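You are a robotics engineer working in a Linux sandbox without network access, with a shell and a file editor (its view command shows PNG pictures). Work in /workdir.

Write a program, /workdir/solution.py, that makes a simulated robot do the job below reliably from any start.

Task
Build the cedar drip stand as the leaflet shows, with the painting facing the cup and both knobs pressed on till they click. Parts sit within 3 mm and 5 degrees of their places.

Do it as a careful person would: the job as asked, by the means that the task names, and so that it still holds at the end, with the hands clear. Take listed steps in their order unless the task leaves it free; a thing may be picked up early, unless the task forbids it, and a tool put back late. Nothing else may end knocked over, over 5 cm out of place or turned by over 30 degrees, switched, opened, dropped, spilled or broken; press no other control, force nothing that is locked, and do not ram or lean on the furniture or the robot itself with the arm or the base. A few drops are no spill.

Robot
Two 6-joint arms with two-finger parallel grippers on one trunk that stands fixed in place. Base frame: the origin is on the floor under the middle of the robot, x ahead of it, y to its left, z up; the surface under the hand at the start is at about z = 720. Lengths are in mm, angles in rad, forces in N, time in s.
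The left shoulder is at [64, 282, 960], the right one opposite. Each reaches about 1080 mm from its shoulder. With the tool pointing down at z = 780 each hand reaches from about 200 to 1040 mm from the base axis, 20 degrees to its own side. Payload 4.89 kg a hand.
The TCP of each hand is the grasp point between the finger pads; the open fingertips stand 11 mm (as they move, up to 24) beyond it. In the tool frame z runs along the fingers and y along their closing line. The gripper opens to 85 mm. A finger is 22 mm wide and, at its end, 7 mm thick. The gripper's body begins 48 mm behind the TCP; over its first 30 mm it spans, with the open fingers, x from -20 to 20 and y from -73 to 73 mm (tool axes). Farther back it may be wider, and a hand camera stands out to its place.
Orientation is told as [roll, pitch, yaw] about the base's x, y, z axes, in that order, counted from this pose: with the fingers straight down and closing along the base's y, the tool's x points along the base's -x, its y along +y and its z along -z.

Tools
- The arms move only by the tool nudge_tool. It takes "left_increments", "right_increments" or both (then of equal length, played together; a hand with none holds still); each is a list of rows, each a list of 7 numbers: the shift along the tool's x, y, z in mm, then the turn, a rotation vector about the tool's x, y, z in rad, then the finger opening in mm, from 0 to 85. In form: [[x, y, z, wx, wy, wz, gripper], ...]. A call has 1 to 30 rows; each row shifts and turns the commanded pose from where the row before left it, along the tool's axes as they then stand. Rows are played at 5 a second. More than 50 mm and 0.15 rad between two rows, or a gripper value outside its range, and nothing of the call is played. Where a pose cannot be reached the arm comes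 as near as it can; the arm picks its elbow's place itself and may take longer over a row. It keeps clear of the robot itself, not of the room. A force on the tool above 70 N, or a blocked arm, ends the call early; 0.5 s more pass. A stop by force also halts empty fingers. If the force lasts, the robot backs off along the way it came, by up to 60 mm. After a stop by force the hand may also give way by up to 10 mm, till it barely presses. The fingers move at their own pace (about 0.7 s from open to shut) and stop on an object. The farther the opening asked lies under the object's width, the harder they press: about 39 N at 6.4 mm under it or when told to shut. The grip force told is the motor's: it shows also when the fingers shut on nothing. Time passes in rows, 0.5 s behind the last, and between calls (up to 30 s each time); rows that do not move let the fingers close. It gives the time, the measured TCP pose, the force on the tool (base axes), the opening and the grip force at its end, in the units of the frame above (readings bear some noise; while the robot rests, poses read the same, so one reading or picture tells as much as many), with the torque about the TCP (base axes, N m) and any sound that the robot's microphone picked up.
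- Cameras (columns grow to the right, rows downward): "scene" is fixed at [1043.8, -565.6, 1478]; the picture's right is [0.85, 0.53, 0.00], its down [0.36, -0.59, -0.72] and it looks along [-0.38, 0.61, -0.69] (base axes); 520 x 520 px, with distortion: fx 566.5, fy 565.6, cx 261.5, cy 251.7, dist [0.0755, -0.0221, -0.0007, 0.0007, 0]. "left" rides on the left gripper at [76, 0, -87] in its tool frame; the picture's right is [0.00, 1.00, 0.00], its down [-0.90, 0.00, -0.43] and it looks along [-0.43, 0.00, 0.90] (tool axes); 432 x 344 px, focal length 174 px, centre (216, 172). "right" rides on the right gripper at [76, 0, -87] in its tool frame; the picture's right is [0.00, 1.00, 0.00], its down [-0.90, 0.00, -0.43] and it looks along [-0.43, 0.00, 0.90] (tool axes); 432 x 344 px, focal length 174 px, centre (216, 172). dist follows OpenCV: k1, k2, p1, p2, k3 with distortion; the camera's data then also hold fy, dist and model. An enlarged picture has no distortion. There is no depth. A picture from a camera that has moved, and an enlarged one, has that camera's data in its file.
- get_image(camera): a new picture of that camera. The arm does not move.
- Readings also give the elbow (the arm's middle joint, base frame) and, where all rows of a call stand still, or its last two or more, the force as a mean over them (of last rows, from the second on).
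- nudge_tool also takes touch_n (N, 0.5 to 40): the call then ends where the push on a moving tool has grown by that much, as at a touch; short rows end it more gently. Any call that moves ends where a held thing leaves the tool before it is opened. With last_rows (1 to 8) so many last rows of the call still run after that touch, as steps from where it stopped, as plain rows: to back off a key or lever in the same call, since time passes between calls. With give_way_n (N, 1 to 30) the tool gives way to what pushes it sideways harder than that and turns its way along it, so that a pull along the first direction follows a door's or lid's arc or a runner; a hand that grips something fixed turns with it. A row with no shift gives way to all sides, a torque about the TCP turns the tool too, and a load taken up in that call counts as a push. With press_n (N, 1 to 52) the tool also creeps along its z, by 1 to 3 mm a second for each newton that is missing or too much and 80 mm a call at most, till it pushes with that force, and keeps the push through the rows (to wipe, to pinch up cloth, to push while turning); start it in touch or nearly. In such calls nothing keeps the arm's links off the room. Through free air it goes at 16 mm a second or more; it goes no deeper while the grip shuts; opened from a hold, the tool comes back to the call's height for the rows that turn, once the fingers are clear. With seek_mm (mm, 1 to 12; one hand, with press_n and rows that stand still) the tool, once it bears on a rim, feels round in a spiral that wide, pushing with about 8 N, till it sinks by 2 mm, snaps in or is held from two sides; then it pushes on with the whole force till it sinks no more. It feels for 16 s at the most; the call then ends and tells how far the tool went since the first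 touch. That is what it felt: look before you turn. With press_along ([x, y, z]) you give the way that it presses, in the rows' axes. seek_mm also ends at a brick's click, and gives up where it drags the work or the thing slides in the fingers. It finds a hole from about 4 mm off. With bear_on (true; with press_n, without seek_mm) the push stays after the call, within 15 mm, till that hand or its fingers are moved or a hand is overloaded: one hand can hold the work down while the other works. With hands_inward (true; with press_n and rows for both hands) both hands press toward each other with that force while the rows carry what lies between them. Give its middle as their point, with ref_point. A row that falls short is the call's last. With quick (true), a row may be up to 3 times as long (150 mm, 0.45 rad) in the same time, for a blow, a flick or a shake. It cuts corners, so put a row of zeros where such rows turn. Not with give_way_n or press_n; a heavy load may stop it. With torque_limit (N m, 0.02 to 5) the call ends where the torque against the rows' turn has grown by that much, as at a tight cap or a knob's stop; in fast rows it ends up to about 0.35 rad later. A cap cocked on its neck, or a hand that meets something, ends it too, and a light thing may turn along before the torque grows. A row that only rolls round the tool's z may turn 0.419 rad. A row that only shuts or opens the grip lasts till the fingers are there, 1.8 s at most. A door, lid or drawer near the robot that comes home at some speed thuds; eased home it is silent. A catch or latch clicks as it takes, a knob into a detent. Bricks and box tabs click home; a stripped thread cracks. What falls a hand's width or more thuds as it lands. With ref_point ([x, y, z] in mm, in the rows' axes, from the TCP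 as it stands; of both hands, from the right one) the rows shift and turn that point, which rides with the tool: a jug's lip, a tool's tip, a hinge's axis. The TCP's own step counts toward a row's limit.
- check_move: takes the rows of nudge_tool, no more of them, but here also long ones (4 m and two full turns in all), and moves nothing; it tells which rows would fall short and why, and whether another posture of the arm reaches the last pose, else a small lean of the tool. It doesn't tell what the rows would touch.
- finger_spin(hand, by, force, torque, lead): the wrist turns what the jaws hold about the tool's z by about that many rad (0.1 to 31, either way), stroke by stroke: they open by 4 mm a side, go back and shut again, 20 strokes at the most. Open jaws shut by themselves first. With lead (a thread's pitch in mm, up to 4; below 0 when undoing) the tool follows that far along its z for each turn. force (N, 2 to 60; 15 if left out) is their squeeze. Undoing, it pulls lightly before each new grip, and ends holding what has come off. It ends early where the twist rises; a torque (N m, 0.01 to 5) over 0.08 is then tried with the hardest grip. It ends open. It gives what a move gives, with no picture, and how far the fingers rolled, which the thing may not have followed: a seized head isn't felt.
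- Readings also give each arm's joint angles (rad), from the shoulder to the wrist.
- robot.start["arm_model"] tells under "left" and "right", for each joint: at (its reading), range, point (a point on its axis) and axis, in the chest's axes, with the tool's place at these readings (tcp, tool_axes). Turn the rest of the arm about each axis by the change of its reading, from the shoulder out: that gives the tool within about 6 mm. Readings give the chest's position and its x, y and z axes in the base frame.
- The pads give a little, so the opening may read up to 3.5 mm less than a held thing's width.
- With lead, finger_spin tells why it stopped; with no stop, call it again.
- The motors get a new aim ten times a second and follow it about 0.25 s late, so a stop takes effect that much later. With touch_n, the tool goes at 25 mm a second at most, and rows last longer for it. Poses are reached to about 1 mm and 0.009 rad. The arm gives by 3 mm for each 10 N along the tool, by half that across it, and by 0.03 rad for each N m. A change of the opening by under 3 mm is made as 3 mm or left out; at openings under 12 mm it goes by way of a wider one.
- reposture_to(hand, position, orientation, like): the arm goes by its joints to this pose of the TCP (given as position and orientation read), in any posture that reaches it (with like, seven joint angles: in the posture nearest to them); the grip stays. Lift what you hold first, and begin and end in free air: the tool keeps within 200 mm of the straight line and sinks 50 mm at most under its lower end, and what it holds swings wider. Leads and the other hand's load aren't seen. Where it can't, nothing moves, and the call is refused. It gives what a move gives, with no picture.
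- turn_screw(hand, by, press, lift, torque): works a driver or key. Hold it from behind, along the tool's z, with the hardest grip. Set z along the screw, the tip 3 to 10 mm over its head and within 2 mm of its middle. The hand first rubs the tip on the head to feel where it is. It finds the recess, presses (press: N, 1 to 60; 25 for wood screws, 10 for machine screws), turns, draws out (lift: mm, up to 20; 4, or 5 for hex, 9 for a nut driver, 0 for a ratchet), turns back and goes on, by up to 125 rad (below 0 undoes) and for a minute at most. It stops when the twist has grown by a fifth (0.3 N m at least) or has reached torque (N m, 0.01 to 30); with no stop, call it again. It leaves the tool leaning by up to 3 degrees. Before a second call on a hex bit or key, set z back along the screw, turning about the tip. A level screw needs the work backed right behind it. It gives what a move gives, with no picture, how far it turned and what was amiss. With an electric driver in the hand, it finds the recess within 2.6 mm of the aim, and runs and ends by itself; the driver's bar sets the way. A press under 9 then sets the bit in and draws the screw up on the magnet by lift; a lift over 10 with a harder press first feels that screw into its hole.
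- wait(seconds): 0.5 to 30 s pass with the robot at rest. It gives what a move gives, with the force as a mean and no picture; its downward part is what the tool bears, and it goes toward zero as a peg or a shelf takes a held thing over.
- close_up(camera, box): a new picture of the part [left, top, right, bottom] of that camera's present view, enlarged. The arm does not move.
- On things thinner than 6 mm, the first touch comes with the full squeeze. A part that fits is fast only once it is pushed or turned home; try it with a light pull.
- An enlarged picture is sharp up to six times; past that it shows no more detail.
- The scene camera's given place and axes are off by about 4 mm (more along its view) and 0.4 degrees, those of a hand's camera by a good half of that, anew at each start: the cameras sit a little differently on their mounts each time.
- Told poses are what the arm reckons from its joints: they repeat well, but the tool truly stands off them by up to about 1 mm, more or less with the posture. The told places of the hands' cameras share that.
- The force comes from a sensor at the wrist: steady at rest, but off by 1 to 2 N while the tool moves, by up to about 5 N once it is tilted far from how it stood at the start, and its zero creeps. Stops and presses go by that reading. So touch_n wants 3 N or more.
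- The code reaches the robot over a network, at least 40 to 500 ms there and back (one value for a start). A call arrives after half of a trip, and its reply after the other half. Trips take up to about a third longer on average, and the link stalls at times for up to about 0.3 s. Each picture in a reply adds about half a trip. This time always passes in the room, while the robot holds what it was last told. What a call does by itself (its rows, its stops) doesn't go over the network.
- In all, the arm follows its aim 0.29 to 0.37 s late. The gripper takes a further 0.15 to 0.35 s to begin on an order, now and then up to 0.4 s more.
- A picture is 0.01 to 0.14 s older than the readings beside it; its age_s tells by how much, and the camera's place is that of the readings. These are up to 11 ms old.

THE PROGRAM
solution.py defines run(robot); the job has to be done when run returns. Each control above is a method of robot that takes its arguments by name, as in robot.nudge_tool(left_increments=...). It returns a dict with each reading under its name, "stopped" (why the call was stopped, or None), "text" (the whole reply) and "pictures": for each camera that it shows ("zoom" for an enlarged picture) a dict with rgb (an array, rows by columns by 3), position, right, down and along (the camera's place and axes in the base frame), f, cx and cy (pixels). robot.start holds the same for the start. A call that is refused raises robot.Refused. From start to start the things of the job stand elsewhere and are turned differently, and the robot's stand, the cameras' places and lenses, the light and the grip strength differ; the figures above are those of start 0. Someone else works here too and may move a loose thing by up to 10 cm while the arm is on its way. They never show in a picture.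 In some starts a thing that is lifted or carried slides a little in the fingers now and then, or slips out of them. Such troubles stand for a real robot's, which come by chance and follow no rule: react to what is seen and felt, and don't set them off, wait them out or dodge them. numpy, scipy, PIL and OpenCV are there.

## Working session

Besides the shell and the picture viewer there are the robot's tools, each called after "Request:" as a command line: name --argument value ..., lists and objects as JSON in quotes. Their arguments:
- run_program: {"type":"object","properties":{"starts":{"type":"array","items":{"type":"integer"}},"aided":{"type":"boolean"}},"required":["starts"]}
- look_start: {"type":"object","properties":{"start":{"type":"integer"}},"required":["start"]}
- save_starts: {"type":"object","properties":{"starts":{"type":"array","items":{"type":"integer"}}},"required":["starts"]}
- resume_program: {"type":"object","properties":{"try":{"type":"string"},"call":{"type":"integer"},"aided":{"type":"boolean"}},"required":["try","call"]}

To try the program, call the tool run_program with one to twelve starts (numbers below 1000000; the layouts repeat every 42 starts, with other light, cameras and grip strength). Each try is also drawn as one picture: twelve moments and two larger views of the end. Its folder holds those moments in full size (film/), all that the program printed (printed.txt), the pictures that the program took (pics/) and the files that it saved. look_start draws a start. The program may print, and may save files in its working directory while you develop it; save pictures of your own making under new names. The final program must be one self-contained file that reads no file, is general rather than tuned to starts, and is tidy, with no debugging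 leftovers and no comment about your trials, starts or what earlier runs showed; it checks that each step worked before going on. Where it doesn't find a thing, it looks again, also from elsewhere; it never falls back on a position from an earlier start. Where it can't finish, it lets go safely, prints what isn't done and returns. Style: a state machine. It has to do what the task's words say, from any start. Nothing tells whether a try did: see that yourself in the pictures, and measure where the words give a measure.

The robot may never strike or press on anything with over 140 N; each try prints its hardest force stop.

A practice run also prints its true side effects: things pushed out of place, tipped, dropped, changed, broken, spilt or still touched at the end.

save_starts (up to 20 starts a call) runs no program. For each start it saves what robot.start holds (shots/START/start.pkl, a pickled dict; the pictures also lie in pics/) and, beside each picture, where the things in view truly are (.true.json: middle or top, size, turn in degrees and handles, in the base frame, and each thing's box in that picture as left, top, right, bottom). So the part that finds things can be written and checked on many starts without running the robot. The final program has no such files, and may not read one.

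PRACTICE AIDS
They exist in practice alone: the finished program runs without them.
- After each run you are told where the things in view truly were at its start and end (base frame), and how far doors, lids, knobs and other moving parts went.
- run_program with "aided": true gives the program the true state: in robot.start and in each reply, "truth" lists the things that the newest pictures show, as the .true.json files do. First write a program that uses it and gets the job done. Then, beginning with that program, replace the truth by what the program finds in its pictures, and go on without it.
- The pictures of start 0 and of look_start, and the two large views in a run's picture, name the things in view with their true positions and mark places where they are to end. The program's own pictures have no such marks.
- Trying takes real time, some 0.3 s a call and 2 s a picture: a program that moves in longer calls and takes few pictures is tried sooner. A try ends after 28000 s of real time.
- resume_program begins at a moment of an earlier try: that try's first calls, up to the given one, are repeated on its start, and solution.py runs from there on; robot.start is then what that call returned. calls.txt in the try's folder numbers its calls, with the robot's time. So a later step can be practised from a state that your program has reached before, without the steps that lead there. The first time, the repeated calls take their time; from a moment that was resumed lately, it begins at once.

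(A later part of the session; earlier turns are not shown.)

```bash
cd /workdir; cat src/50_parts.py; cat /tmp/r5.py; cat /tmp/c1.py; cat dev/t8.py
```

```text
# ---------------------------------------------------------------- the parts

class Grasp:
    """The tool's pose in a part's frame, with the width between the pads.

    `start` is that pose before the fingers shut; it differs where they turn the part as they do so.
    """

    def __init__(self, T, width, cost, play, skew=np.eye(4)):
        self.T, self.start, self.width, self.cost = T, skew @ T, width, cost
        self.opening = min(width + 2 * play, FULL_OPEN)


def grasps_at(point, toward, closing, width, depth, cost=0.0, play=8.0, low_camera=0.0):
    """A grasp, both ways round, whose pads meet the part at `point`, `depth` beyond the TCP."""
    axes = [frame(toward, side * closing) for side in (1, -1)]
    return [Grasp(pose(R, point - depth * R[:, 2]), width, cost + low_camera * R[2, 0], play) for R in axes]


def slanted(azimuth, tilt):
    """Approach and closing directions for a tool that leans from the part's z toward the azimuth."""
    R = about(EZ, azimuth)
    return R @ about(EY, tilt) @ -EZ, R @ EY


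def base_grasps():
    """By the outside of the ring, with the weight hanging along the closing line; leaning, for more reach."""
    found, width = [], 2 * RING_RADIUS
    for tilt in (0, -8, 8, -15, 15, -22, 22):
        point = vec(-6 * np.sign(tilt), CUP_Y, 1 + 11 * np.sin(rad(abs(tilt))))
        found += grasps_at(point, *slanted(0, tilt), width, fingertip(width), abs(tilt) / 6, 5.0)
    return found


def post_grasps():
    """Across its body, at any face; failing that, by its pin."""
    found = []
    for azimuth, tilt in itertools.product(range(15, 360, 30), (50, 75, 100)):
        found += grasps_at(vec(0, 0, POST_LENGTH + 19), *slanted(azimuth, tilt), 10.0, 16.0, 4.0, 5.0)
    for azimuth, tilt, height, out in itertools.product(
            (0, 90, 180, 270), (38, 46, 55, 70, 90, 110, 130), (135, 110, 70, 30), (4, 12)):
        cost = abs(tilt - 46) / 40 + out / 30 + abs(height - 110) / 100 + 2.0 * (height < 100)
        found += grasps_at(about(EZ, azimuth) @ vec(out, 0, height), *slanted(azimuth, tilt),
                           24.0 if azimuth % 180 else 40.0, 8.0, cost, 6.0, low_camera=0.2)
    return found


def edge_grasps(T, halves, width, cost):
    """By the faces of a board that lies in T's x-y plane, at any edge or corner."""
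    found, shares = [], (-0.85, -0.45, 0, 0.45, 0.85)
    for x, y, azimuth in itertools.product(shares, shares, range(0, 360, 30)):
        point, out = vec(x, y, 0) * halves, about(EZ, azimuth) @ EX
        if 0.85 in (abs(x), abs(y)) and unit(point) @ out > 0.7:
            found += grasps_at(apply(T, point), T[:3, :3] @ -out, T[:3, 2], width, 10.0, cost + abs(x * y), 8.0)
    return found


def panel_grasps():
    found = edge_grasps(pose(about(EX, 90), (0, 0, PANEL_HEIGHT / 2)), vec(55, 60, 0), 6.0, 3.0)
    for x, tilt in itertools.product((-16, 0, 16), (-30, -20, -10, 0, 10, 20, 30)):
        found += grasps_at(vec(x, 0, PANEL_HEIGHT), *slanted(0, tilt), 6.0, 0.0, abs(x) / 30 + abs(tilt) / 40)
    return found


def cup_grasps():
    """Across it near the rim or the foot; failing that, by its wall or end to end."""
    found = []
    for azimuth, tilt in itertools.product(range(0, 360, 15), (0, 15, 30, 50, 70, 90, 110, 130, 155, 180)):
        height, depth = (52, 6.0) if tilt < 45 else (44, 10.0) if tilt < 100 else (14, 10.0)
        found += grasps_at(vec(0, 0, height), *slanted(azimuth, tilt), 50 + height / 8, depth, abs(tilt - 15) / 50)
        if tilt < 45:
            wall = about(EZ, azimuth) @ vec(0, 25.6, CUP_HEIGHT)
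            found += grasps_at(wall, *slanted(azimuth, tilt), 4.5, 6.0, 3.0, 6.0)
        elif tilt == 90:
            toward = slanted(azimuth, tilt)[0]
            found += grasps_at(vec(0, 0, CUP_HEIGHT / 2) - 14 * toward, toward, EZ, CUP_HEIGHT, 10.0, 3.5, 6.0)
    return found


def top_grasps():
    """One finger in the big hole and one on the edge, at the back, a side or the front; else by its faces."""
    found = edge_grasps(at(0, 0, TOP_THICKNESS / 2), vec(85, 70, 0), TOP_THICKNESS, 4.0)
    for azimuth, edge, cost in ((90, 94.0, 0.0), (0, 85.0, 0.3), (180, 85.0, 0.3), (270, 46.0, 0.8)):
        out = about(EZ, azimuth) @ EX
        for tilt, tips in itertools.product((-24, -12, 0, 12, 24), (-2.0, 5.0)):
            inner = np.sqrt(SOCK_HOLE_RADIUS ** 2 - (11 + abs(tilt) / 8) ** 2)
            toward = about(out, tilt) @ -EZ
            point = vec(0, CUP_Y, 7) + out * (inner + edge) / 2
            depth = fingertip(edge - inner) + (tips - 7) / np.cos(rad(tilt))
            found += grasps_at(point, toward, out, edge - inner, depth, cost + abs(tilt) / 30 + (tips + 2) / 7, 6.0)
    return found


def knob_grasps():
    """Across it, deep or with the very fingertips; failing that, end to end, with the pads' sides or askew."""
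    found = []
    for azimuth, tilt in itertools.product(range(0, 360, 15), (0, 25, 50, 62, 75, 90, 110, 128, 155, 180)):
        slant, cost = slanted(azimuth, tilt), max(tilt - 65, 0) / 40
        if 45 < tilt < 135:
            found += grasps_at(vec(0, 0, 18), *slant, 24.0, 20.0 - 4.0 * np.sin(rad(tilt)) ** 4, cost, 6.5)
            found += grasps_at(vec(0, 0, 18), *slant, 24.0, 22.0, cost + 1.5, 4.0)
        else:
            found += grasps_at(vec(0, 0, 18), *slant, 24.0, 14.0, cost, 6.5)
            found += grasps_at(vec(0, 0, 18), *slant, 24.0, 19.0, cost + 1.5, 4.0)
        if tilt == 90:
            found += grasps_at(vec(0, 0, 16), slant[0], EZ, KNOB_HEIGHT, 18.0, 3.5, 5.0)
    found += [Grasp(grasp.T @ at(x, 0, 0), grasp.width, grasp.cost + 2.0, 4.0)
              for grasp in found if grasp.cost >= 1.5 for x in (-6, 6)]
    level = [grasp for grasp in found if abs(grasp.T[1, 1]) < 0.3 and grasp.T[1, 2] < -0.5]
    for grasp, yaw in itertools.product(level, (-33, -22, -11, 11, 22, 33)):
        skew = turned_about(vec(0, 0, 18), about(EY, yaw))
        found.append(Grasp(grasp.T, grasp.width, grasp.cost + 2.0 + abs(yaw) / 20, 8.0, skew))
    return found


def sock_grasps():
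    """Across the handle, from any side; failing that, across the ring or by its wall."""
    found = []
    for azimuth, tilt in itertools.product(range(0, 360, 30), (30, 60, 90, 120, 150)):
        found += grasps_at(vec(0, 0, 3.3), *slanted(azimuth, tilt), 75.6, 4.0, 5.0, 4.7)
    for azimuth, tilt in itertools.product(range(0, 360, 30), (-35, 0, 35)):
        found += grasps_at(about(EZ, azimuth) @ vec(0, 33, 3.3), *slanted(azimuth, tilt), 9.0, 14.0, 6.0, 6.0)
    for tilt, roll, depth in itertools.product((-30, -15, 0, 20, 40, 60), range(-175, 180, 25), (14.0, 20.0)):
        toward, closing = (about(EY, roll) @ v for v in slanted(270, tilt))
        cost = abs(tilt - 10) / 60 + abs(roll) / 50 + (depth - 14) / 6
        found += grasps_at(vec(0, -70, 7), toward, closing, 14.0, depth, cost)
    return found


def corners(x, y, z):
    return np.array(list(itertools.product(x, y, z)), float)


class Kind:
    """What is known about one sort of part.

    colour  the material by which it is sought
    rests   the poses in which it can lie on a level surface at z = 0
    twins   moves of the part in its own frame that a first look cannot tell apart
    joint   points around the piece of it that goes into the stand
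    entry   how far above its seat it first meets the stand
    hover   how far above its seat it is held for the last look
    lift    how far it is lifted straight up from where it lies
    spins   the turns about its axis with which it fits its seat alike
    deck    the height of its top face, if a small part could come to lie on that
    twist   how freely it turns about its axis while it is held
    stores  the holders that the trays have for it, as (tray, pose on that tray)
    """

    def __init__(self, shape, colour, grasps, rests, twins, joint, entry, lift,
                 spins=(0,), stores=(), deck=None, twist=1.0, gap_left=8.0):
        self.shape, self.colour, self.rests, self.twins = shape, colour, rests, twins
        self.joint, self.entry, self.lift, self.spins, self.stores = joint, entry, lift, spins, stores
        self.round, self.deck, self.hover = len(spins) > 2, deck, entry + gap_left
        self.freedom = vec(1, 1, 0.01 if self.round else twist)
        self.grasps = sorted(grasps, key=lambda grasp: grasp.cost)
        self.balls = balls(shape.solids, 8)
        low, high = (self.balls[:, :3] - self.balls[:, 3:]).min(0), (self.balls[:, :3] + self.balls[:, 3:]).max(0)
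        self.corners, self.middle = corners(*zip(low, high)), (low + high) / 2

    def grounded(self, R, floor):
        """The pose with this turn in which it touches the floor, its middle over the origin."""
        lowest = ((self.balls[:, :3] @ R.T)[:, 2] - self.balls[:, 3]).min()
        return pose(R, vec(0, 0, floor - lowest) - R @ self.middle * (1, 1, 0))

    def levelled(self, T):
        """Of the poses that are all one, that in which the top board's z, or a round part's y, points up."""
        if self.shape is TOP and T[2, 2] < 0:
            return T @ turned_about(self.middle, about(EY, 180))
        if not self.round:
            return T
        return pose(frame(T[:3, 2], EZ if 25 < tilt_of(T) < 155 else EY), T[:3, 3])


def on_its_side(height, tilt=90.0, spin=0.0):
    return pose(about(EX, tilt) @ about(EZ, spin), (0, 0, height))


def resting(up, height):
    """The pose in which this direction of a part points up."""
    return pose(frame(up, EY).T, (0, 0, height))


SAME, HALF_TURN, ALL_ROUND = np.eye(4), at(0, 0, 0, 180), range(0, 360, 15)
END_FOR_END = turned_about(vec(0, 0, POST_LENGTH / 2), about(EX, 180))
QUARTER_TURNS = [turned_about(vec(0, 0, PANEL_HEIGHT / 2), about(EY, angle)) for angle in range(0, 360, 90)]
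KINDS = {
    "base": Kind(BASE, "cedar", base_grasps(), [at(0, 0, BASE_HEIGHT)], [SAME, HALF_TURN],
                 corners((-85, 85), (-70, 70), (0,)), 0.0, 6.0, deck=0.0),
    "post": Kind(POST, "cedar", post_grasps(), [on_its_side(20), on_its_side(12, spin=90)],
                 [SAME, HALF_TURN, END_FOR_END, END_FOR_END @ HALF_TURN],
                 corners((-12, 12), (-20, 20), (-TENON_LENGTH, 12)), TENON_LENGTH, 50.0,
                 stores=[(0, pose(frame(-EX, -EZ), (94, y, 28))) for y in (-19, -82)]),
    "panel": Kind(PANEL, "pale", panel_grasps(), [on_its_side(3)],
                  QUARTER_TURNS + [T @ HALF_TURN for T in QUARTER_TURNS],
                  corners((-66, 66), (-12, 12), (0, 25)), POST_LENGTH, 35.0, stores=[(0, at(-60, 70, 0, 180))]),
    "cup": Kind(CUP, "enamel", cup_grasps(), [SAME, on_its_side(24.7, 86.5)], [SAME],
                corners((-30, 30), (-30, 30), (0, 50)), RING_HEIGHT, 40.0, ALL_ROUND),
    "top": Kind(TOP, "cedar", top_grasps(), [SAME], [SAME],
                corners((-75, 75), (0, 40), (0, TOP_THICKNESS)), PIN_LENGTH, 35.0, stores=[(1, at(70, 0, 12, 90))],
                deck=TOP_THICKNESS, gap_left=20.0),
    "knob": Kind(KNOB, "dark", knob_grasps(), [SAME, on_its_side(11.2, 86.0), on_its_side(24.7, 130.0)], [SAME],
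                 corners((-14, 14), (-14, 14), (0, KNOB_HEIGHT)), PIN_LENGTH - TOP_THICKNESS, 35.0, ALL_ROUND),
    "sock": Kind(SOCK, "pale", sock_grasps(),
                 [resting((side * 0.87, 0.36, 0.35), 35.4) for side in (1, -1)] + [resting((0, -0.06, -1), 8.3)],
                 [at(0, 0, 0, yaw) for yaw in range(0, 360, 20)],
                 corners((-38, 38), (-88, 38), (0, 10)), SOCK_DEPTH, SOCK_DEPTH + 22,
                 stores=[(1, at(-90, -65, HOLDER_HEIGHT, 180))], twist=0.15),
}


class Part:
    """One part: its seat in the base's frame, where it is, and whether it is built in."""

    def __init__(self, name, kind, seat):
        self.name, self.kind, self.seat = name, KINDS[kind], seat
        self.T, self.done, self.grasped, self.excused = None, False, 0, 0

    def solids(self):
        return self.kind.shape.solids.placed(self.T)


def leaflet_steps():
    """The parts in the order in which the leaflet builds them in."""
    deck = POST_LENGTH + TOP_THICKNESS
    return [Part("base", "base", SAME),
            Part("first post", "post", at(-POST_X, POST_Y, 0)),
            Part("second post", "post", at(POST_X, POST_Y, 0, 180)),
            Part("panel", "panel", at(0, POST_Y, 0)),
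            Part("cup", "cup", at(0, CUP_Y, 0)),
            Part("top board", "top", at(0, 0, POST_LENGTH)),
            Part("first knob", "knob", at(-POST_X, POST_Y, deck)),
            Part("second knob", "knob", at(POST_X, POST_Y, deck)),
            Part("sock", "sock", at(0, CUP_Y, deck))]
from t8 import *
run='040_start99'
b=parked(run,[s for s in snaps(run) if s<282][-1]); be=b.bench; lo=b.lookout
part=next(p for p in be.parts if p.name=='cup'); print(show(part.T)); part.T=None; part.grasped=1
for n in (4,5):
    lo.overview=loadviews(run,n); print(n,len(lo.overview),[v.eye.round() for v in lo.overview])
    print([(round(s,2),apply(T,part.kind.middle).round()) for s,T in sorted(lo.spots_of(part.kind,be.things([part])),key=lambda p:-p[0])[:7]])
    print([T[:3,3].round() for T in lo.guesses(part,True)])
vs=loadviews(run,4)
sheet([v.rgb.astype(np.uint8) for v in vs],3)
from t8 import *
import glob,re
cases=[]
for d in sorted(glob.glob('/workdir/runs/03[3-9]_start*')+glob.glob('/workdir/runs/04*_start*')):
    run=os.path.basename(d)
    try: s=snaps(run); log=open(d+'/log.txt').read()
    except Exception: continue
    if not s or not log.startswith('== start') or not os.path.exists(d+'/survey1.pkl'): continue
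    b=parked(run); be=b.bench; part=next(p for p in be.parts if p.name=='cup')
    if part.T is None: print(run,'cup None at start'); continue
    true=apply(part.T,part.kind.middle); up=part.T[2,2]
    for p in be.parts:
        if p.kind.round: p.T=None
    cases.append((run,1,true,up))
    b.lookout.overview=loadviews(run,1)
    sp=sorted(b.lookout.spots_of(part.kind,be.things([part])),key=lambda p:-p[0])
    d=[np.hypot(*(apply(T,part.kind.middle)-true)[:2]) for _,T in sp]
    k=next((i for i,x in enumerate(d) if x<22),None)
    if k!=0 or sp[0][0]-sp[1][0]<.08: print(run,true.round(),round(up,1),'rank',k,[round(float(s),2) for s,_ in sp[:4]])
print(len(cases)); pickle.dump(cases,open('/tmp/cupcases.pkl','wb'))
from ortho import *
import time,os,re
def snaps(run): return sorted(int(re.findall(r'\d+',f)[0]) for f in os.listdir(f'/workdir/runs/{run}') if f.startswith('snap'))
def parked(run,call=None):
    b=rebuild(run,call or snaps(run)[0])
    for a in b.bench.arms:
        a.aim=a.kinematics.chain(a.park)[0]; a.readings[a.name+'_opening']=85.; a.grip=85.
    return b
if __name__=='__main__':
    b=parked('018_start7'); be=b.bench
    for p in be.parts: print(p.name,show(p.T))
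    for site in be.sites():
        t=time.time(); print(show(site)[:40],round(be.rehearse(site,8),2),round(time.time()-t,1))
```

```bash
cd /workdir; cat src/80_builder.py
```

```text
# ---------------------------------------------------------------- the job

MOST_SETBACKS, MOST_GRASPS = 8, 8
PROBES = [np.zeros(3)] * 2 + [about(EZ, 144 * k) @ EX * 2.2 for k in range(5)]
LEAN = 22.0
PAD_BALLS = np.array([(0, y, z, 11.0) for y in (-30, -15, 0, 15, 30) for z in (-3, 13)])


class Builder:
    """The state machine. Each state is a method that returns the next state, or None at the end.

    part    the part at hand
    plan    how it is being moved; `seat` is the plan's goal in the stand's frame
    hold    its pose in the tool's frame, while it is held; `source` is where it was taken from
    given   the plan and the hold of the arm that holds the part out, while the other one takes it
    trick   the scoop or the slide by which the part is got at where no grasp will do
    escape  a pose to which the working hand can retreat in a straight line, while it is among things
    """

    def __init__(self, robot):
        readings = dict(robot.start)
        self.troubles = Setback, robot.Refused
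        self.bench = Bench([Arm(robot, name, readings) for name in HANDS])
        self.lookout = Lookout(self.bench)
        self.part = self.plan = self.seat = self.hold = self.source = self.given = self.escape = self.trick = None
        self.setbacks = self.misses = self.probes = self.inspections = 0

    def run(self):
        state = self.start
        while state:
            try:
                state = state()
            except self.troubles as trouble:
                print(f"setback with the {self.part.name if self.part else 'bench'}: {trouble}")
                self.setbacks += 1
                state = self.recover if self.setbacks <= MOST_SETBACKS else self.give_up

    # ---- helpers

    @property
    def arm(self):
        return self.plan.arm

    @property
    def due(self):
        return next((part for part in self.bench.parts if not part.done), None)

    @property
    def goal(self):
        return self.bench.base.T @ self.seat if self.plan.mating else self.plan.goal

    @property
    def standoff(self):
        """The height from which the held part comes down to its goal."""
        if self.plan.mating:
            return self.part.kind.entry + STANDOFF
        return 0.0 if self.plan.aloft else self.bench.lift(self.part, self.goal)

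    @property
    def short(self):
        """How far the held part is above its goal."""
        return (self.arm.T @ self.hold)[2, 3] - self.goal[2, 3]

    @property
    def lowest(self):
        """The height of the held part's lowest corner."""
        return apply(self.arm.T @ self.hold, self.part.kind.corners)[:, 2].min()

    @property
    def clicked(self):
        """Whether a click was heard since the part was taken."""
        return any(arm.heard_click for arm in self.bench.arms)

    def adopt(self, plan):
        self.plan = plan
        self.seat = inv(self.bench.base.T) @ plan.goal if plan.mating else None

    def tool_goal(self, height=0.0):
        """The tool's pose that brings the held part this far above its goal."""
        return raised(self.goal @ inv(self.hold), height)

    def present_pick(self):
        grasp = self.plan.grasp
        return [(self.arm, Grasp(inv(self.hold), grasp.width, 0.0, (grasp.opening - grasp.width) / 2), 0.0)]

    def way_back(self):
        return Plan(self.arm, self.plan.grasp, self.source, 0.0, False, final=False)

    def way_on(self, direct=True):
        """A plan for the part as it is held now: to its seat, or to be taken anew, or at the worst back."""
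        bench, part = self.bench, self.part
        part.T, picks = self.arm.T @ self.hold, self.present_pick()
        if part is self.due:
            plan = (direct and bench.plan(part, picks, bench.seats(part), True)) or bench.indirect(part, picks)
        else:
            plan = bench.stopover(part, picks)
        return plan or bench.stopover(part, picks, last=False) or self.way_back()

    def begin(self, plan):
        """Make ready to put a hand on the part."""
        bench = self.bench
        self.adopt(plan)
        self.lookout.fresh, self.misses = False, 0
        for arm in bench.arms:
            arm.heard_click = False
        if not bench.giver:
            bench.park(bench.other(plan.arm))
            self.source = self.part.T

    def check_hold(self):
        if not self.arm.grips:
            raise Setback("it has slipped out of the fingers")

    def glide(self, T, touch=5.0, step=2.5):
        """Go straight to T slowly; tells whether something was touched on the way."""
        return bool(self.arm.play([T], step=step, touch_n=touch)["stopped"])

    def way_ahead(self):
        """The room that the working arm needs to set its part down and back off."""
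        arm, P = self.arm, self.tool_goal()
        poses = [raised(P, h) for h in np.linspace(0, self.standoff, 3)] + [backed(P, APPROACH)]
        joints = [arm.kinematics.joints(T, 0.0) for T in poses]
        return sum((arm.solids_at(q, self.plan.grasp.opening) for q in joints if q is not None), Solids()).grown(15.0)

    def fit_in_fingers(self, views, spread):
        """Fit the held part, which may have slid between the pads and turned about the line through them."""
        kind, grip = self.part.kind, inv(self.hold)
        axes, spin, down = grip[:3, :3], kind.freedom[:, None], unit(-self.arm.T[2, :3] * (1, 0, 1) + 1e-6)
        subject = self.bench.subject(self.part)

        def slid(drops, angles):
            holds = [pose(about(EY, angle), down * drop) @ self.hold for drop in drops for angle in angles]
            starts = [self.arm.T @ hold for hold in holds if kind.shape.solids.placed(hold).room(PAD_BALLS) < 4]
            return subject.fit(views, axes * (9, 4, 9) * spread, spin * axes * (3, 9, 5) * spread, grip[:3, 3], starts)

        found = subject.fit(views, 3.0, spin * axes * 2.0, grip[:3, 3]).unless(slid([0], vec(0, -12, 12) * spread))
        if found.share < 0.65:
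            found = found.unless(slid((0, 15, 30, 45), (0, -15, 15, -32, 32)))
        if kind.round and len(views) > 1:
            found = subject.cast_about(views, found, 15.0, kind.middle)
        if kind is KINDS["panel"] and len(views) > 1:
            turned = [found.T @ twin for twin in kind.twins[2::2]]
            found = found.unless(subject.fit(views, 3.0, 2.0, kind.middle, turned))
        return found

    def glance_at_hold(self, spread=0.6):
        """See by the hand's own camera how the part lies in the fingers."""
        part, arm = self.part, self.arm
        part.T = arm.T @ self.hold
        view = self.lookout.picture(arm, Sight(apply(part.T, part.kind.corners), 20.0, [self.bench.subject(part)]))
        found = self.fit_in_fingers([view], spread)
        if found.good:
            self.hold = inv(arm.T) @ found.T

    def measure_hold(self, rough, anew=False):
        """See the held part and the stand in the same pictures, and so where the one is to the other.

        Tells whether two views agree on that.
        """
        bench, part, arm, kind = self.bench, self.part, self.arm, self.part.kind
        part.T = arm.T @ self.hold
        points = np.vstack([apply(part.T, kind.corners if rough else kind.joint),
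                            apply(raised(self.goal, kind.entry - 12), kind.joint)])
        sight = Sight(points, 18.0 if rough else 12.0, [bench.subject(part), bench.stand()])
        views = self.lookout.two_views(sight, [bench.other(arm)], 35.0, self.way_ahead(), anew)
        views = self.lookout.anchor(views, sight.centre, 6.0 if rough else 2.0)
        self.check_hold()
        if not views:
            raise Setback("the stand is not where it was")
        if self.lookout.strike_off(views, 1.5):
            raise Setback(f"the {self.due.name} has left its place")
        found = self.fit_in_fingers(views, 1.0)
        if not rough:
            fine = bench.subject(part).fit(views, 2.0, kind.freedom, kind.joint.mean(0))
            found = fine.unless(found) if fine.good else found
        if not found.good:
            raise Setback("it is not made out in the fingers")
        self.hold, part.T = inv(arm.T) @ found.T, found.T
        return len(views) > 1 and all(bench.subject(part).discord(view, kind.joint.mean(0)) < 1.0 for view in views)

    def settle_hold(self):
        """Measure the hold finely, and again from other places while the views disagree."""
        for attempt in range(3):
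            if self.measure_hold(rough=False, anew=attempt > 0):
                break
            self.lookout.vary()

    def misfit(self, part, views, proud=0.0):
        """How far a part is off its seat in these views, in tolerances, and its fit."""
        kind, part.T = part.kind, self.bench.base.T @ part.seat
        angles = 3, 3, 0.01 if kind.round else 3
        found = self.bench.subject(part).fit(views, (4, 4, 4 + proud / 2), angles, kind.middle)
        sunk = raised(found.T, -np.clip(found.T[2, 3] - part.T[2, 3], 0, proud))
        distance, degrees = gap(*(T @ pose(p=kind.middle) for T in (sunk, part.T)))
        return max(distance / 2.5, degrees / (8.0 if proud else 4.0)), found

    def sits(self, part, proud=0.0):
        """Whether the part is seen in its seat, or up to `proud` above; in doubt it is looked at from elsewhere."""
        bench = self.bench
        for attempt in range(3):
            part.T = bench.base.T @ part.seat
            sight = Sight(apply(part.T, part.kind.corners), 16.0, [bench.subject(part), bench.stand(part)])
            views = self.lookout.two_views(sight, [bench.other(self.arm), self.arm], 40.0, anew=attempt > 0)
            views = self.lookout.anchor(views, sight.centre, 5.0, part)
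            offset, found = self.misfit(part, views, proud)
            if found.good:
                part.T = found.T
                if offset < 1:
                    self.lookout.strike_off(views, 1.5)
                    return True
            self.lookout.vary()
        return False

    # ---- states

    def start(self):
        """Look over the table and choose where the stand is to be built."""
        bench, lookout = self.bench, self.lookout
        for arm in bench.arms:
            arm.play([raised(arm.aim, max(1070 - arm.aim[2, 3], 0))], FULL_OPEN)
        lookout.survey(bench.arms)
        if not lookout.find_fixtures():
            raise Setback("the trays are not found")
        lookout.place_parts(bench.parts)
        for part in bench.small_parts():
            any(lookout.examine(part, guess) for guess in lookout.guesses(part))
        bench.choose_site()
        return self.next_step

    def next_step(self):
        self.part = self.bench.in_the_way() or self.due
        return self.locate if self.part else self.inspect

    def locate(self):
        """Find the part: where it was last seen, else wherever new wide pictures suggest."""
        part, lookout = self.part, self.lookout
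        if part.T is not None and lookout.examine(part, part.T):
            return self.choose_way
        if not lookout.fresh:
            lookout.survey(self.bench.arms)
        if any(lookout.examine(part, guess) for guess in lookout.guesses(part, thorough=True)):
            return self.choose_way
        raise Setback("it is not found")

    def choose_way(self):
        """Straight to its seat, else by a stop on the way; a part that is not due is only put aside."""
        bench, part, seen, self.trick = self.bench, self.part, self.part.T, None
        if part.grasped > part.excused and bench.nearly_seated(part):
            part.excused = part.grasped
            return self.press if part.kind is KINDS["knob"] else self.check
        if part.grasped >= MOST_GRASPS:
            return self.give_up
        plan = part is self.due and bench.direct_or_twin(part)
        if not plan or (plan.cost > 4 and part.kind.round and part.grasped < 3):
            plan = cheapest([plan, bench.indirect(part)])
        if plan:
            self.adopt(plan)
            return self.grasp if part.T is seen else self.locate
        self.trick = best_scoop(bench, part) if part.kind is KINDS["panel"] else None
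        if self.trick:
            return self.scoop
        self.trick = best_slide(bench, part) if part.kind in (KINDS["panel"], KINDS["base"]) else None
        if self.trick:
            return self.slide
        if part is self.due:
            hindrance = bench.hindrance(part)
            if hindrance:
                self.part = hindrance
                return self.locate
            plan = bench.makeshift(part)
            if plan:
                self.adopt(plan)
                return self.grasp
        raise Setback("no grasp is found for it")

    def grasp(self):
        bench, part, arm, grasp = self.bench, self.part, self.arm, self.plan.grasp
        G = part.T @ grasp.start
        self.begin(self.plan)
        bench.go(arm, backed(G, APPROACH), grasp.opening)
        subject = bench.subject(part)
        view = self.lookout.picture(arm, Sight(apply(part.T, part.kind.corners), 12.0, [subject]))
        found = subject.fit([view], 2.0, 1.0, part.kind.middle)
        self.escape = arm.aim
        if found.count > 40 and (not found.good or gap(found.T @ grasp.start, G)[0] > 4):
            raise Setback("it is no longer where it was")
        part.grasped += 1
        if part is bench.base:
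            if not self.glide(raised(G, -11), 3.0) or abs(arm.T[2, 3] - G[2, 3] + 4.5) > 3.5:
                raise Setback("the fingers do not meet its top face")
            arm.play([raised(arm.aim, arm.T[2, 3] + 3.5 - arm.aim[2, 3])])
        elif self.glide(G, step=4.0) and gap(arm.T, G)[0] > 3:
            raise Setback("the fingers meet something on their way to it")
        arm.set_fingers(grasp.width - 9)
        if abs(arm.opening - grasp.width + 1) > 4:
            raise Setback("the fingers do not shut on it as they should")
        self.hold = inv(grasp.T)
        return self.lift

    def slide(self):
        """Slide the part under the fingertips to a place where it can be taken."""
        bench, part, (arm, poses, end) = self.bench, self.part, self.trick
        self.begin(Plan(arm, Grasp(SAME, 0.0, 0.0, 10.0), end, 0.0, False))
        bench.go(arm, raised(poses[0], APPROACH), self.plan.grasp.opening)
        part.grasped, self.escape = part.grasped + 1, arm.aim
        if not self.glide(raised(poses[0], -6), 3.0) or gap(arm.T, poses[0])[0] > 7:
            raise Setback("the fingers do not meet its face")
        for a, b in zip(poses, poses[1:]):
            arm.press([shifted(arm.aim, (b - a)[:3, 3])], 10.0)
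        arm.play([raised(arm.aim, APPROACH)], step=12.0)
        part.T, self.escape = end, None
        return self.locate

    def scoop(self):
        """Get a pad under the flat panel's edge and shut the fingers on it."""
        bench, part, (arm, scoop) = self.bench, self.part, self.trick
        start, end = scoop.entry
        self.begin(Plan(arm, scoop.grasp, part.T, 0.0, False, final=False))
        bench.go(arm, raised(start, APPROACH), scoop.opening)
        part.grasped, self.escape = part.grasped + 1, arm.aim
        above = self.glide(start, 3.0) * (arm.T[2, 3] - start[2, 3] + 0.4)
        if above > 3:
            raise Setback("the fingertip does not get under it")
        arm.play([raised(start, above), raised(end, above)], step=2.0, touch_n=8.0)
        arm.set_fingers(0.0)
        self.hold = inv(scoop.grasp.T)
        self.source = raised(arm.aim @ self.hold, scoop.swing)
        arm.play([raised(arm.aim, scoop.swing)], step=3.0, touch_n=15.0)
        return self.lift

    def lift(self):
        """Take the part up from where it lies, or let the hand that held it out go."""
        bench, giver = self.bench, self.bench.giver
        if giver:
            self.escape, self.given = None, None
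            giver.set_fingers(giver.opening + 16)
            giver.play([backed(giver.aim, APPROACH)], step=12.0)
            bench.giver = None
            bench.park(giver)
        else:
            self.escape = raised(self.arm.aim, bench.lift(self.part, self.source))
            self.arm.play([self.escape], step=12.0)
        self.check_hold()
        lowest = self.lowest
        self.glance_at_hold(1.5 if self.trick else 0.6)
        if not giver and self.lowest < lowest - 5:
            self.arm.play([raised(self.arm.aim, lowest - self.lowest)], step=12.0)
        if self.trick:
            self.part.T = self.arm.T @ self.hold
            self.adopt(bench.indirect(self.part, self.present_pick()) or self.way_on())
        return self.carry

    def carry(self):
        bench, part, arm = self.bench, self.part, self.arm
        if arm.kinematics.joints(self.tool_goal(self.standoff), 0.0) is None:
            self.adopt(self.way_on())
        part.T, self.escape, self.probes = None, None, 0
        bench.go(arm, self.tool_goal(self.standoff), None, moved_balls(self.hold, part.kind.balls), part is bench.base)
        self.check_hold()
        self.escape = arm.aim
        return self.align if self.plan.mating else self.hold_out if self.plan.aloft else self.set_down

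    def hold_out(self):
        """Let the other hand look at the part in this one's fingers, and choose how to take it over."""
        bench, part = self.bench, self.part
        bench.giver, self.given, self.escape = self.arm, (self.plan, self.hold), None
        self.glance_at_hold()
        if not self.lookout.examine(part, self.arm.T @ self.hold):
            raise Setback("it is not made out in the fingers")
        self.check_hold()
        self.given = self.plan, inv(self.arm.T) @ part.T
        plan = bench.direct(part, part.T) or bench.indirect(part)
        if not plan or part.grasped >= MOST_GRASPS:
            raise Setback("the other hand cannot take it over")
        self.adopt(plan)
        self.hold = self.trick = None
        return self.grasp

    def set_down(self):
        self.glance_at_hold()
        if self.part.kind is KINDS["panel"]:
            slide = self.hold @ self.plan.grasp.T
            self.hold = pose(turn(turn_of(slide[:3, :3]) * EY), slide[:3, 3] * (1, 0, 1)) @ inv(self.plan.grasp.T)
        for probe in PROBES[1:]:
            self.glide(shifted(self.tool_goal(self.standoff), probe / 2), step=6.0)
            self.glide(shifted(self.tool_goal(-6), probe / 2), 4.0)
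            self.check_hold()
            if self.short < 6:
                return self.release
            self.arm.play([raised(self.arm.aim, 8)], step=6.0)
        self.bench.blocked.append(self.goal[:3, 3])
        self.misses += 2
        raise Setback("something is in the way where it is to be set down")

    def align(self):
        """Bring the held part true over its seat, by sight."""
        bench, part = self.bench, self.part
        self.measure_hold(rough=True)
        if max(gap(inv(self.hold), self.plan.grasp.T)) > 5:
            goals = [self.goal @ at(0, 0, 0, spin) for spin in sorted(part.kind.spins, key=lambda a: abs(wrap(a)))]
            plan = bench.plan(part, self.present_pick(), goals, True, 0.0)
            if plan:
                plan.final = self.plan.final
            self.adopt(plan or self.way_on())
            if gap(self.arm.T, self.tool_goal(self.standoff))[0] > 30:
                bench.park(bench.other(self.arm))
            return self.carry
        self.arm.play([self.tool_goal(self.standoff)], step=20.0)
        self.escape = self.arm.aim
        if self.glide(self.tool_goal(part.kind.hover), step=4.0):
            self.check_hold()
            raise Setback("it meets something above its seat")
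        self.settle_hold()
        return self.insert

    def lean_in(self, aside):
        """Lead the panel into the grooves, leaning till its lower edge finds them; tells whether that worked."""
        bench, arm = self.bench, self.arm

        def leaning(side, share, across, height):
            edge = pose(about(EX, -side * share * LEAN), vec(0, side * across, POST_LENGTH + height) + aside)
            return self.goal @ edge @ at(0, -3 * side, 0) @ inv(self.hold)

        bench.park(bench.other(arm))
        around = bench.obstacles(arm, [self.part])
        side = min((1, -1), key=lambda s: arm.ease([leaning(s, k, 1.2, 5) for k in (0.5, 1)], arm.opening, around))
        arm.play([leaning(side, share, 1.2, 5) for share in np.linspace(0, 1, 5)])
        arm.reach(leaning(side, 1, 1.2, 2))
        self.glide(leaning(side, 1, 1.2, -5), 3.0, 1.0)
        depth = apply(inv(self.goal) @ arm.T @ self.hold, (0, 3 * side, 0))[2] - POST_LENGTH
        righting = [leaning(side, 1 - t, 4.5 + 0.9 * t, depth + 0.6 - 2.5 * t) for t in np.linspace(0, 1, 12)]
        if arm.play(righting, step=4.0, touch_n=5.0)["stopped"]:
            return False
        self.glide(leaning(side, 0, 5, -10), step=2.0)
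        return self.short < POST_LENGTH - 7 and not self.glide(leaning(side, 0, 3, -30), step=3.0)

    def enter(self, aside):
        """Bring the part to the mouth of its seat; tells whether it may be pushed on from there.

        The top board is tried very lightly: it would wedge on one pin if it were pushed onto the other.
        """
        kind = self.part.kind
        if kind is KINDS["panel"]:
            return self.lean_in(0.6 * aside)
        self.arm.reach(shifted(self.tool_goal(kind.entry + 2), aside))
        return kind is not KINDS["top"] or not self.glide(raised(self.arm.aim, -10), 3.0, 1.0)

    def insert(self):
        """Lower the part into its seat; where it stands on the rim, lift it, look again and try beside."""
        arm, kind = self.arm, self.part.kind
        inside = kind.entry - 2.0
        home = 4.0 if kind is KINDS["knob"] else min(inside, 1.8)
        for touch in (6.0, 10.0, 15.0) if self.enter(PROBES[self.probes]) else ():
            self.check_hold()
            self.glide(raised(arm.aim, arm.T[2, 3] - arm.aim[2, 3] - self.short - 5), touch)
            if not home < self.short < inside:
                break
        self.check_hold()
        if self.short < min(inside, max(6.0, kind.entry / 6)):
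            return self.release
        self.probes += 1
        if self.probes == len(PROBES):
            raise Setback("it does not go into its seat")
        arm.play([raised(arm.aim, kind.hover - self.short), self.tool_goal(kind.hover)], step=6.0)
        self.lookout.vary()
        self.settle_hold()
        return self.insert

    def release(self):
        arm, part = self.arm, self.part
        part.T, self.hold, self.escape = arm.T @ self.hold, None, backed(arm.aim, APPROACH)
        arm.set_fingers(self.plan.grasp.opening)
        arm.play([self.escape], step=12.0)
        self.escape = None
        if not self.plan.final:
            return self.recover if self.misses else self.next_step
        return self.press if part.kind is KINDS["knob"] else self.check

    def press(self):
        """Push the knob down with the shut fingertips, harder and harder, till it clicks."""
        bench, part = self.bench, self.part
        if not self.sits(part, proud=7.0):
            raise Setback("it is not on its pin")
        ball, options = apply(part.T, (0, 0, KNOB_HEIGHT - BALL_RADIUS)), []
        obstacles = {arm: bench.obstacles(arm, [part], parked=True) for arm in bench.arms}
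        for arm, tilt, azimuth, roll in itertools.product(
                bench.arms, (0, 10, 20, 30), range(0, 360, 45), range(0, 360, 90)):
            R = frame(*slanted(azimuth, tilt)) @ about(EZ, roll)
            T = pose(R, ball - R[:, 2] * (BALL_RADIUS + fingertip(0)))
            cost = tilt / 15 + arm.ease([raised(T, 30), raised(T, -12)], 0.0, obstacles[arm])
            if cost < np.inf:
                options.append((cost + 0.03 * abs(arm.kinematics.joints(T) - arm.joints).max(), arm, T))
        if not options:
            raise Setback("no hand can press it")
        _, arm, T = min(options, key=lambda option: option[0])
        self.plan.arm = arm
        bench.park(bench.other(arm))
        bench.go(arm, raised(T, 30), 0.0)
        self.escape = arm.aim
        if not self.glide(raised(T, -8), 4.0):
            raise Setback("the fingertips do not meet it")
        for force in (20.0, 35.0, 52.0, 52.0):
            arm.press([arm.aim] * 10, force)
            if self.clicked:
                break
        arm.play([self.escape], step=12.0)
        self.escape = None
        return self.check

    def check(self):
        """See whether the part sits where it should."""
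        bench, part = self.bench, self.part
        if part is bench.base:
            if not self.lookout.examine(part, part.T):
                raise Setback("it is lost from sight")
            distance, degrees = gap(part.T, bench.site)
            if distance < 8 and degrees < 4 and tilt_of(part.T) < 1.5:
                part.T, part.done = at(*part.T[:2, 3], TABLE + BASE_HEIGHT, yaw_of(part.T)), True
        elif not self.sits(part):
            raise Setback("it does not sit in its place")
        elif part.kind is KINDS["knob"] and not self.clicked and (inv(bench.base.T @ part.seat) @ part.T)[2, 3] > 1.1:
            raise Setback("it has not clicked")
        else:
            part.done = True
        if part.done:
            self.setbacks = 0
        return self.next_step

    def inspect(self):
        """Look the finished stand over once more."""
        bench = self.bench
        loose = [part for part in bench.parts if part.kind.colour != "cedar"]
        front = apply(bench.base.T, corners((-70, 70), (-90, 30), (0, 200)))
        sight = Sight(front, 10.0, [bench.subject(part) for part in loose])
        views = self.lookout.anchor(self.lookout.two_views(sight, bench.arms, 30.0), sight.centre, 6.0)
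        if not views:
            raise Setback("the stand is not where it was")
        self.lookout.strike_off(views, 1.5)
        for part in loose:
            offset, found = self.misfit(part, views)
            part.done = (found.good and offset < 1) or self.sits(part)
        self.inspections += 1
        if self.due:
            return self.next_step if self.inspections < 3 else self.give_up
        return self.finish

    def finish(self):
        for arm in self.bench.arms:
            self.bench.park(arm)
        print("the drip stand is built")
        return None

    def retreat(self):
        """Take the working hand out from among the things, with its part if it still has it."""
        if self.escape is not None:
            if self.hold is None and self.arm.opening < self.plan.grasp.opening - 3:
                self.arm.set_fingers(max(self.arm.opening + 12, self.plan.grasp.opening))
            self.arm.play([self.escape], step=8.0)
            self.escape = None
        if self.given:
            (self.plan, self.hold), self.given = self.given, None
            self.bench.park(self.bench.other(self.arm))
        self.bench.giver = None
        if self.hold is not None:
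            self.hold, self.part.T = (self.hold, self.arm.T @ self.hold) if self.arm.grips else (None, None)

    def recover(self):
        """Get clear and take stock. A part that is still held is tried once more, then set down."""
        bench, lookout = self.bench, self.lookout
        self.retreat()
        lookout.vary()
        if bench.site is None:
            return self.start
        lookout.survey(bench.arms if self.hold is None else [bench.other(self.arm)])
        if bench.base.done:
            lookout.find_stand()
            lookout.strike_off(lookout.overview, 3.0)
        if self.hold is None:
            lookout.place_parts([part for part in bench.parts if not part.done and part is not self.part])
            return self.next_step
        lookout.fresh = False
        self.misses += 1
        overtaken = self.due is not self.part and (self.plan.final or self.plan.aloft)
        if overtaken:
            lookout.place_parts([self.due])
        if overtaken or self.plan.aloft or self.misses > 2:
            self.adopt(self.way_on(direct=self.misses <= 2))
        return self.carry

    def give_up(self):
        """Set down what is held, take the hands away and tell what is left to do."""
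        with contextlib.suppress(*self.troubles):
            self.retreat()
            if self.hold is not None:
                self.adopt(self.way_back())
                with contextlib.suppress(*self.troubles):
                    self.carry()
                self.glide(raised(self.arm.aim, TABLE - self.arm.aim[2, 3]), 4.0)
                self.release()
        for arm in self.bench.arms:
            with contextlib.suppress(*self.troubles):
                self.bench.park(arm)
        print("not done:", ", ".join(part.name for part in self.bench.parts if not part.done) or "the last look")
        return None


def run(robot):
    Builder(robot).run()
```

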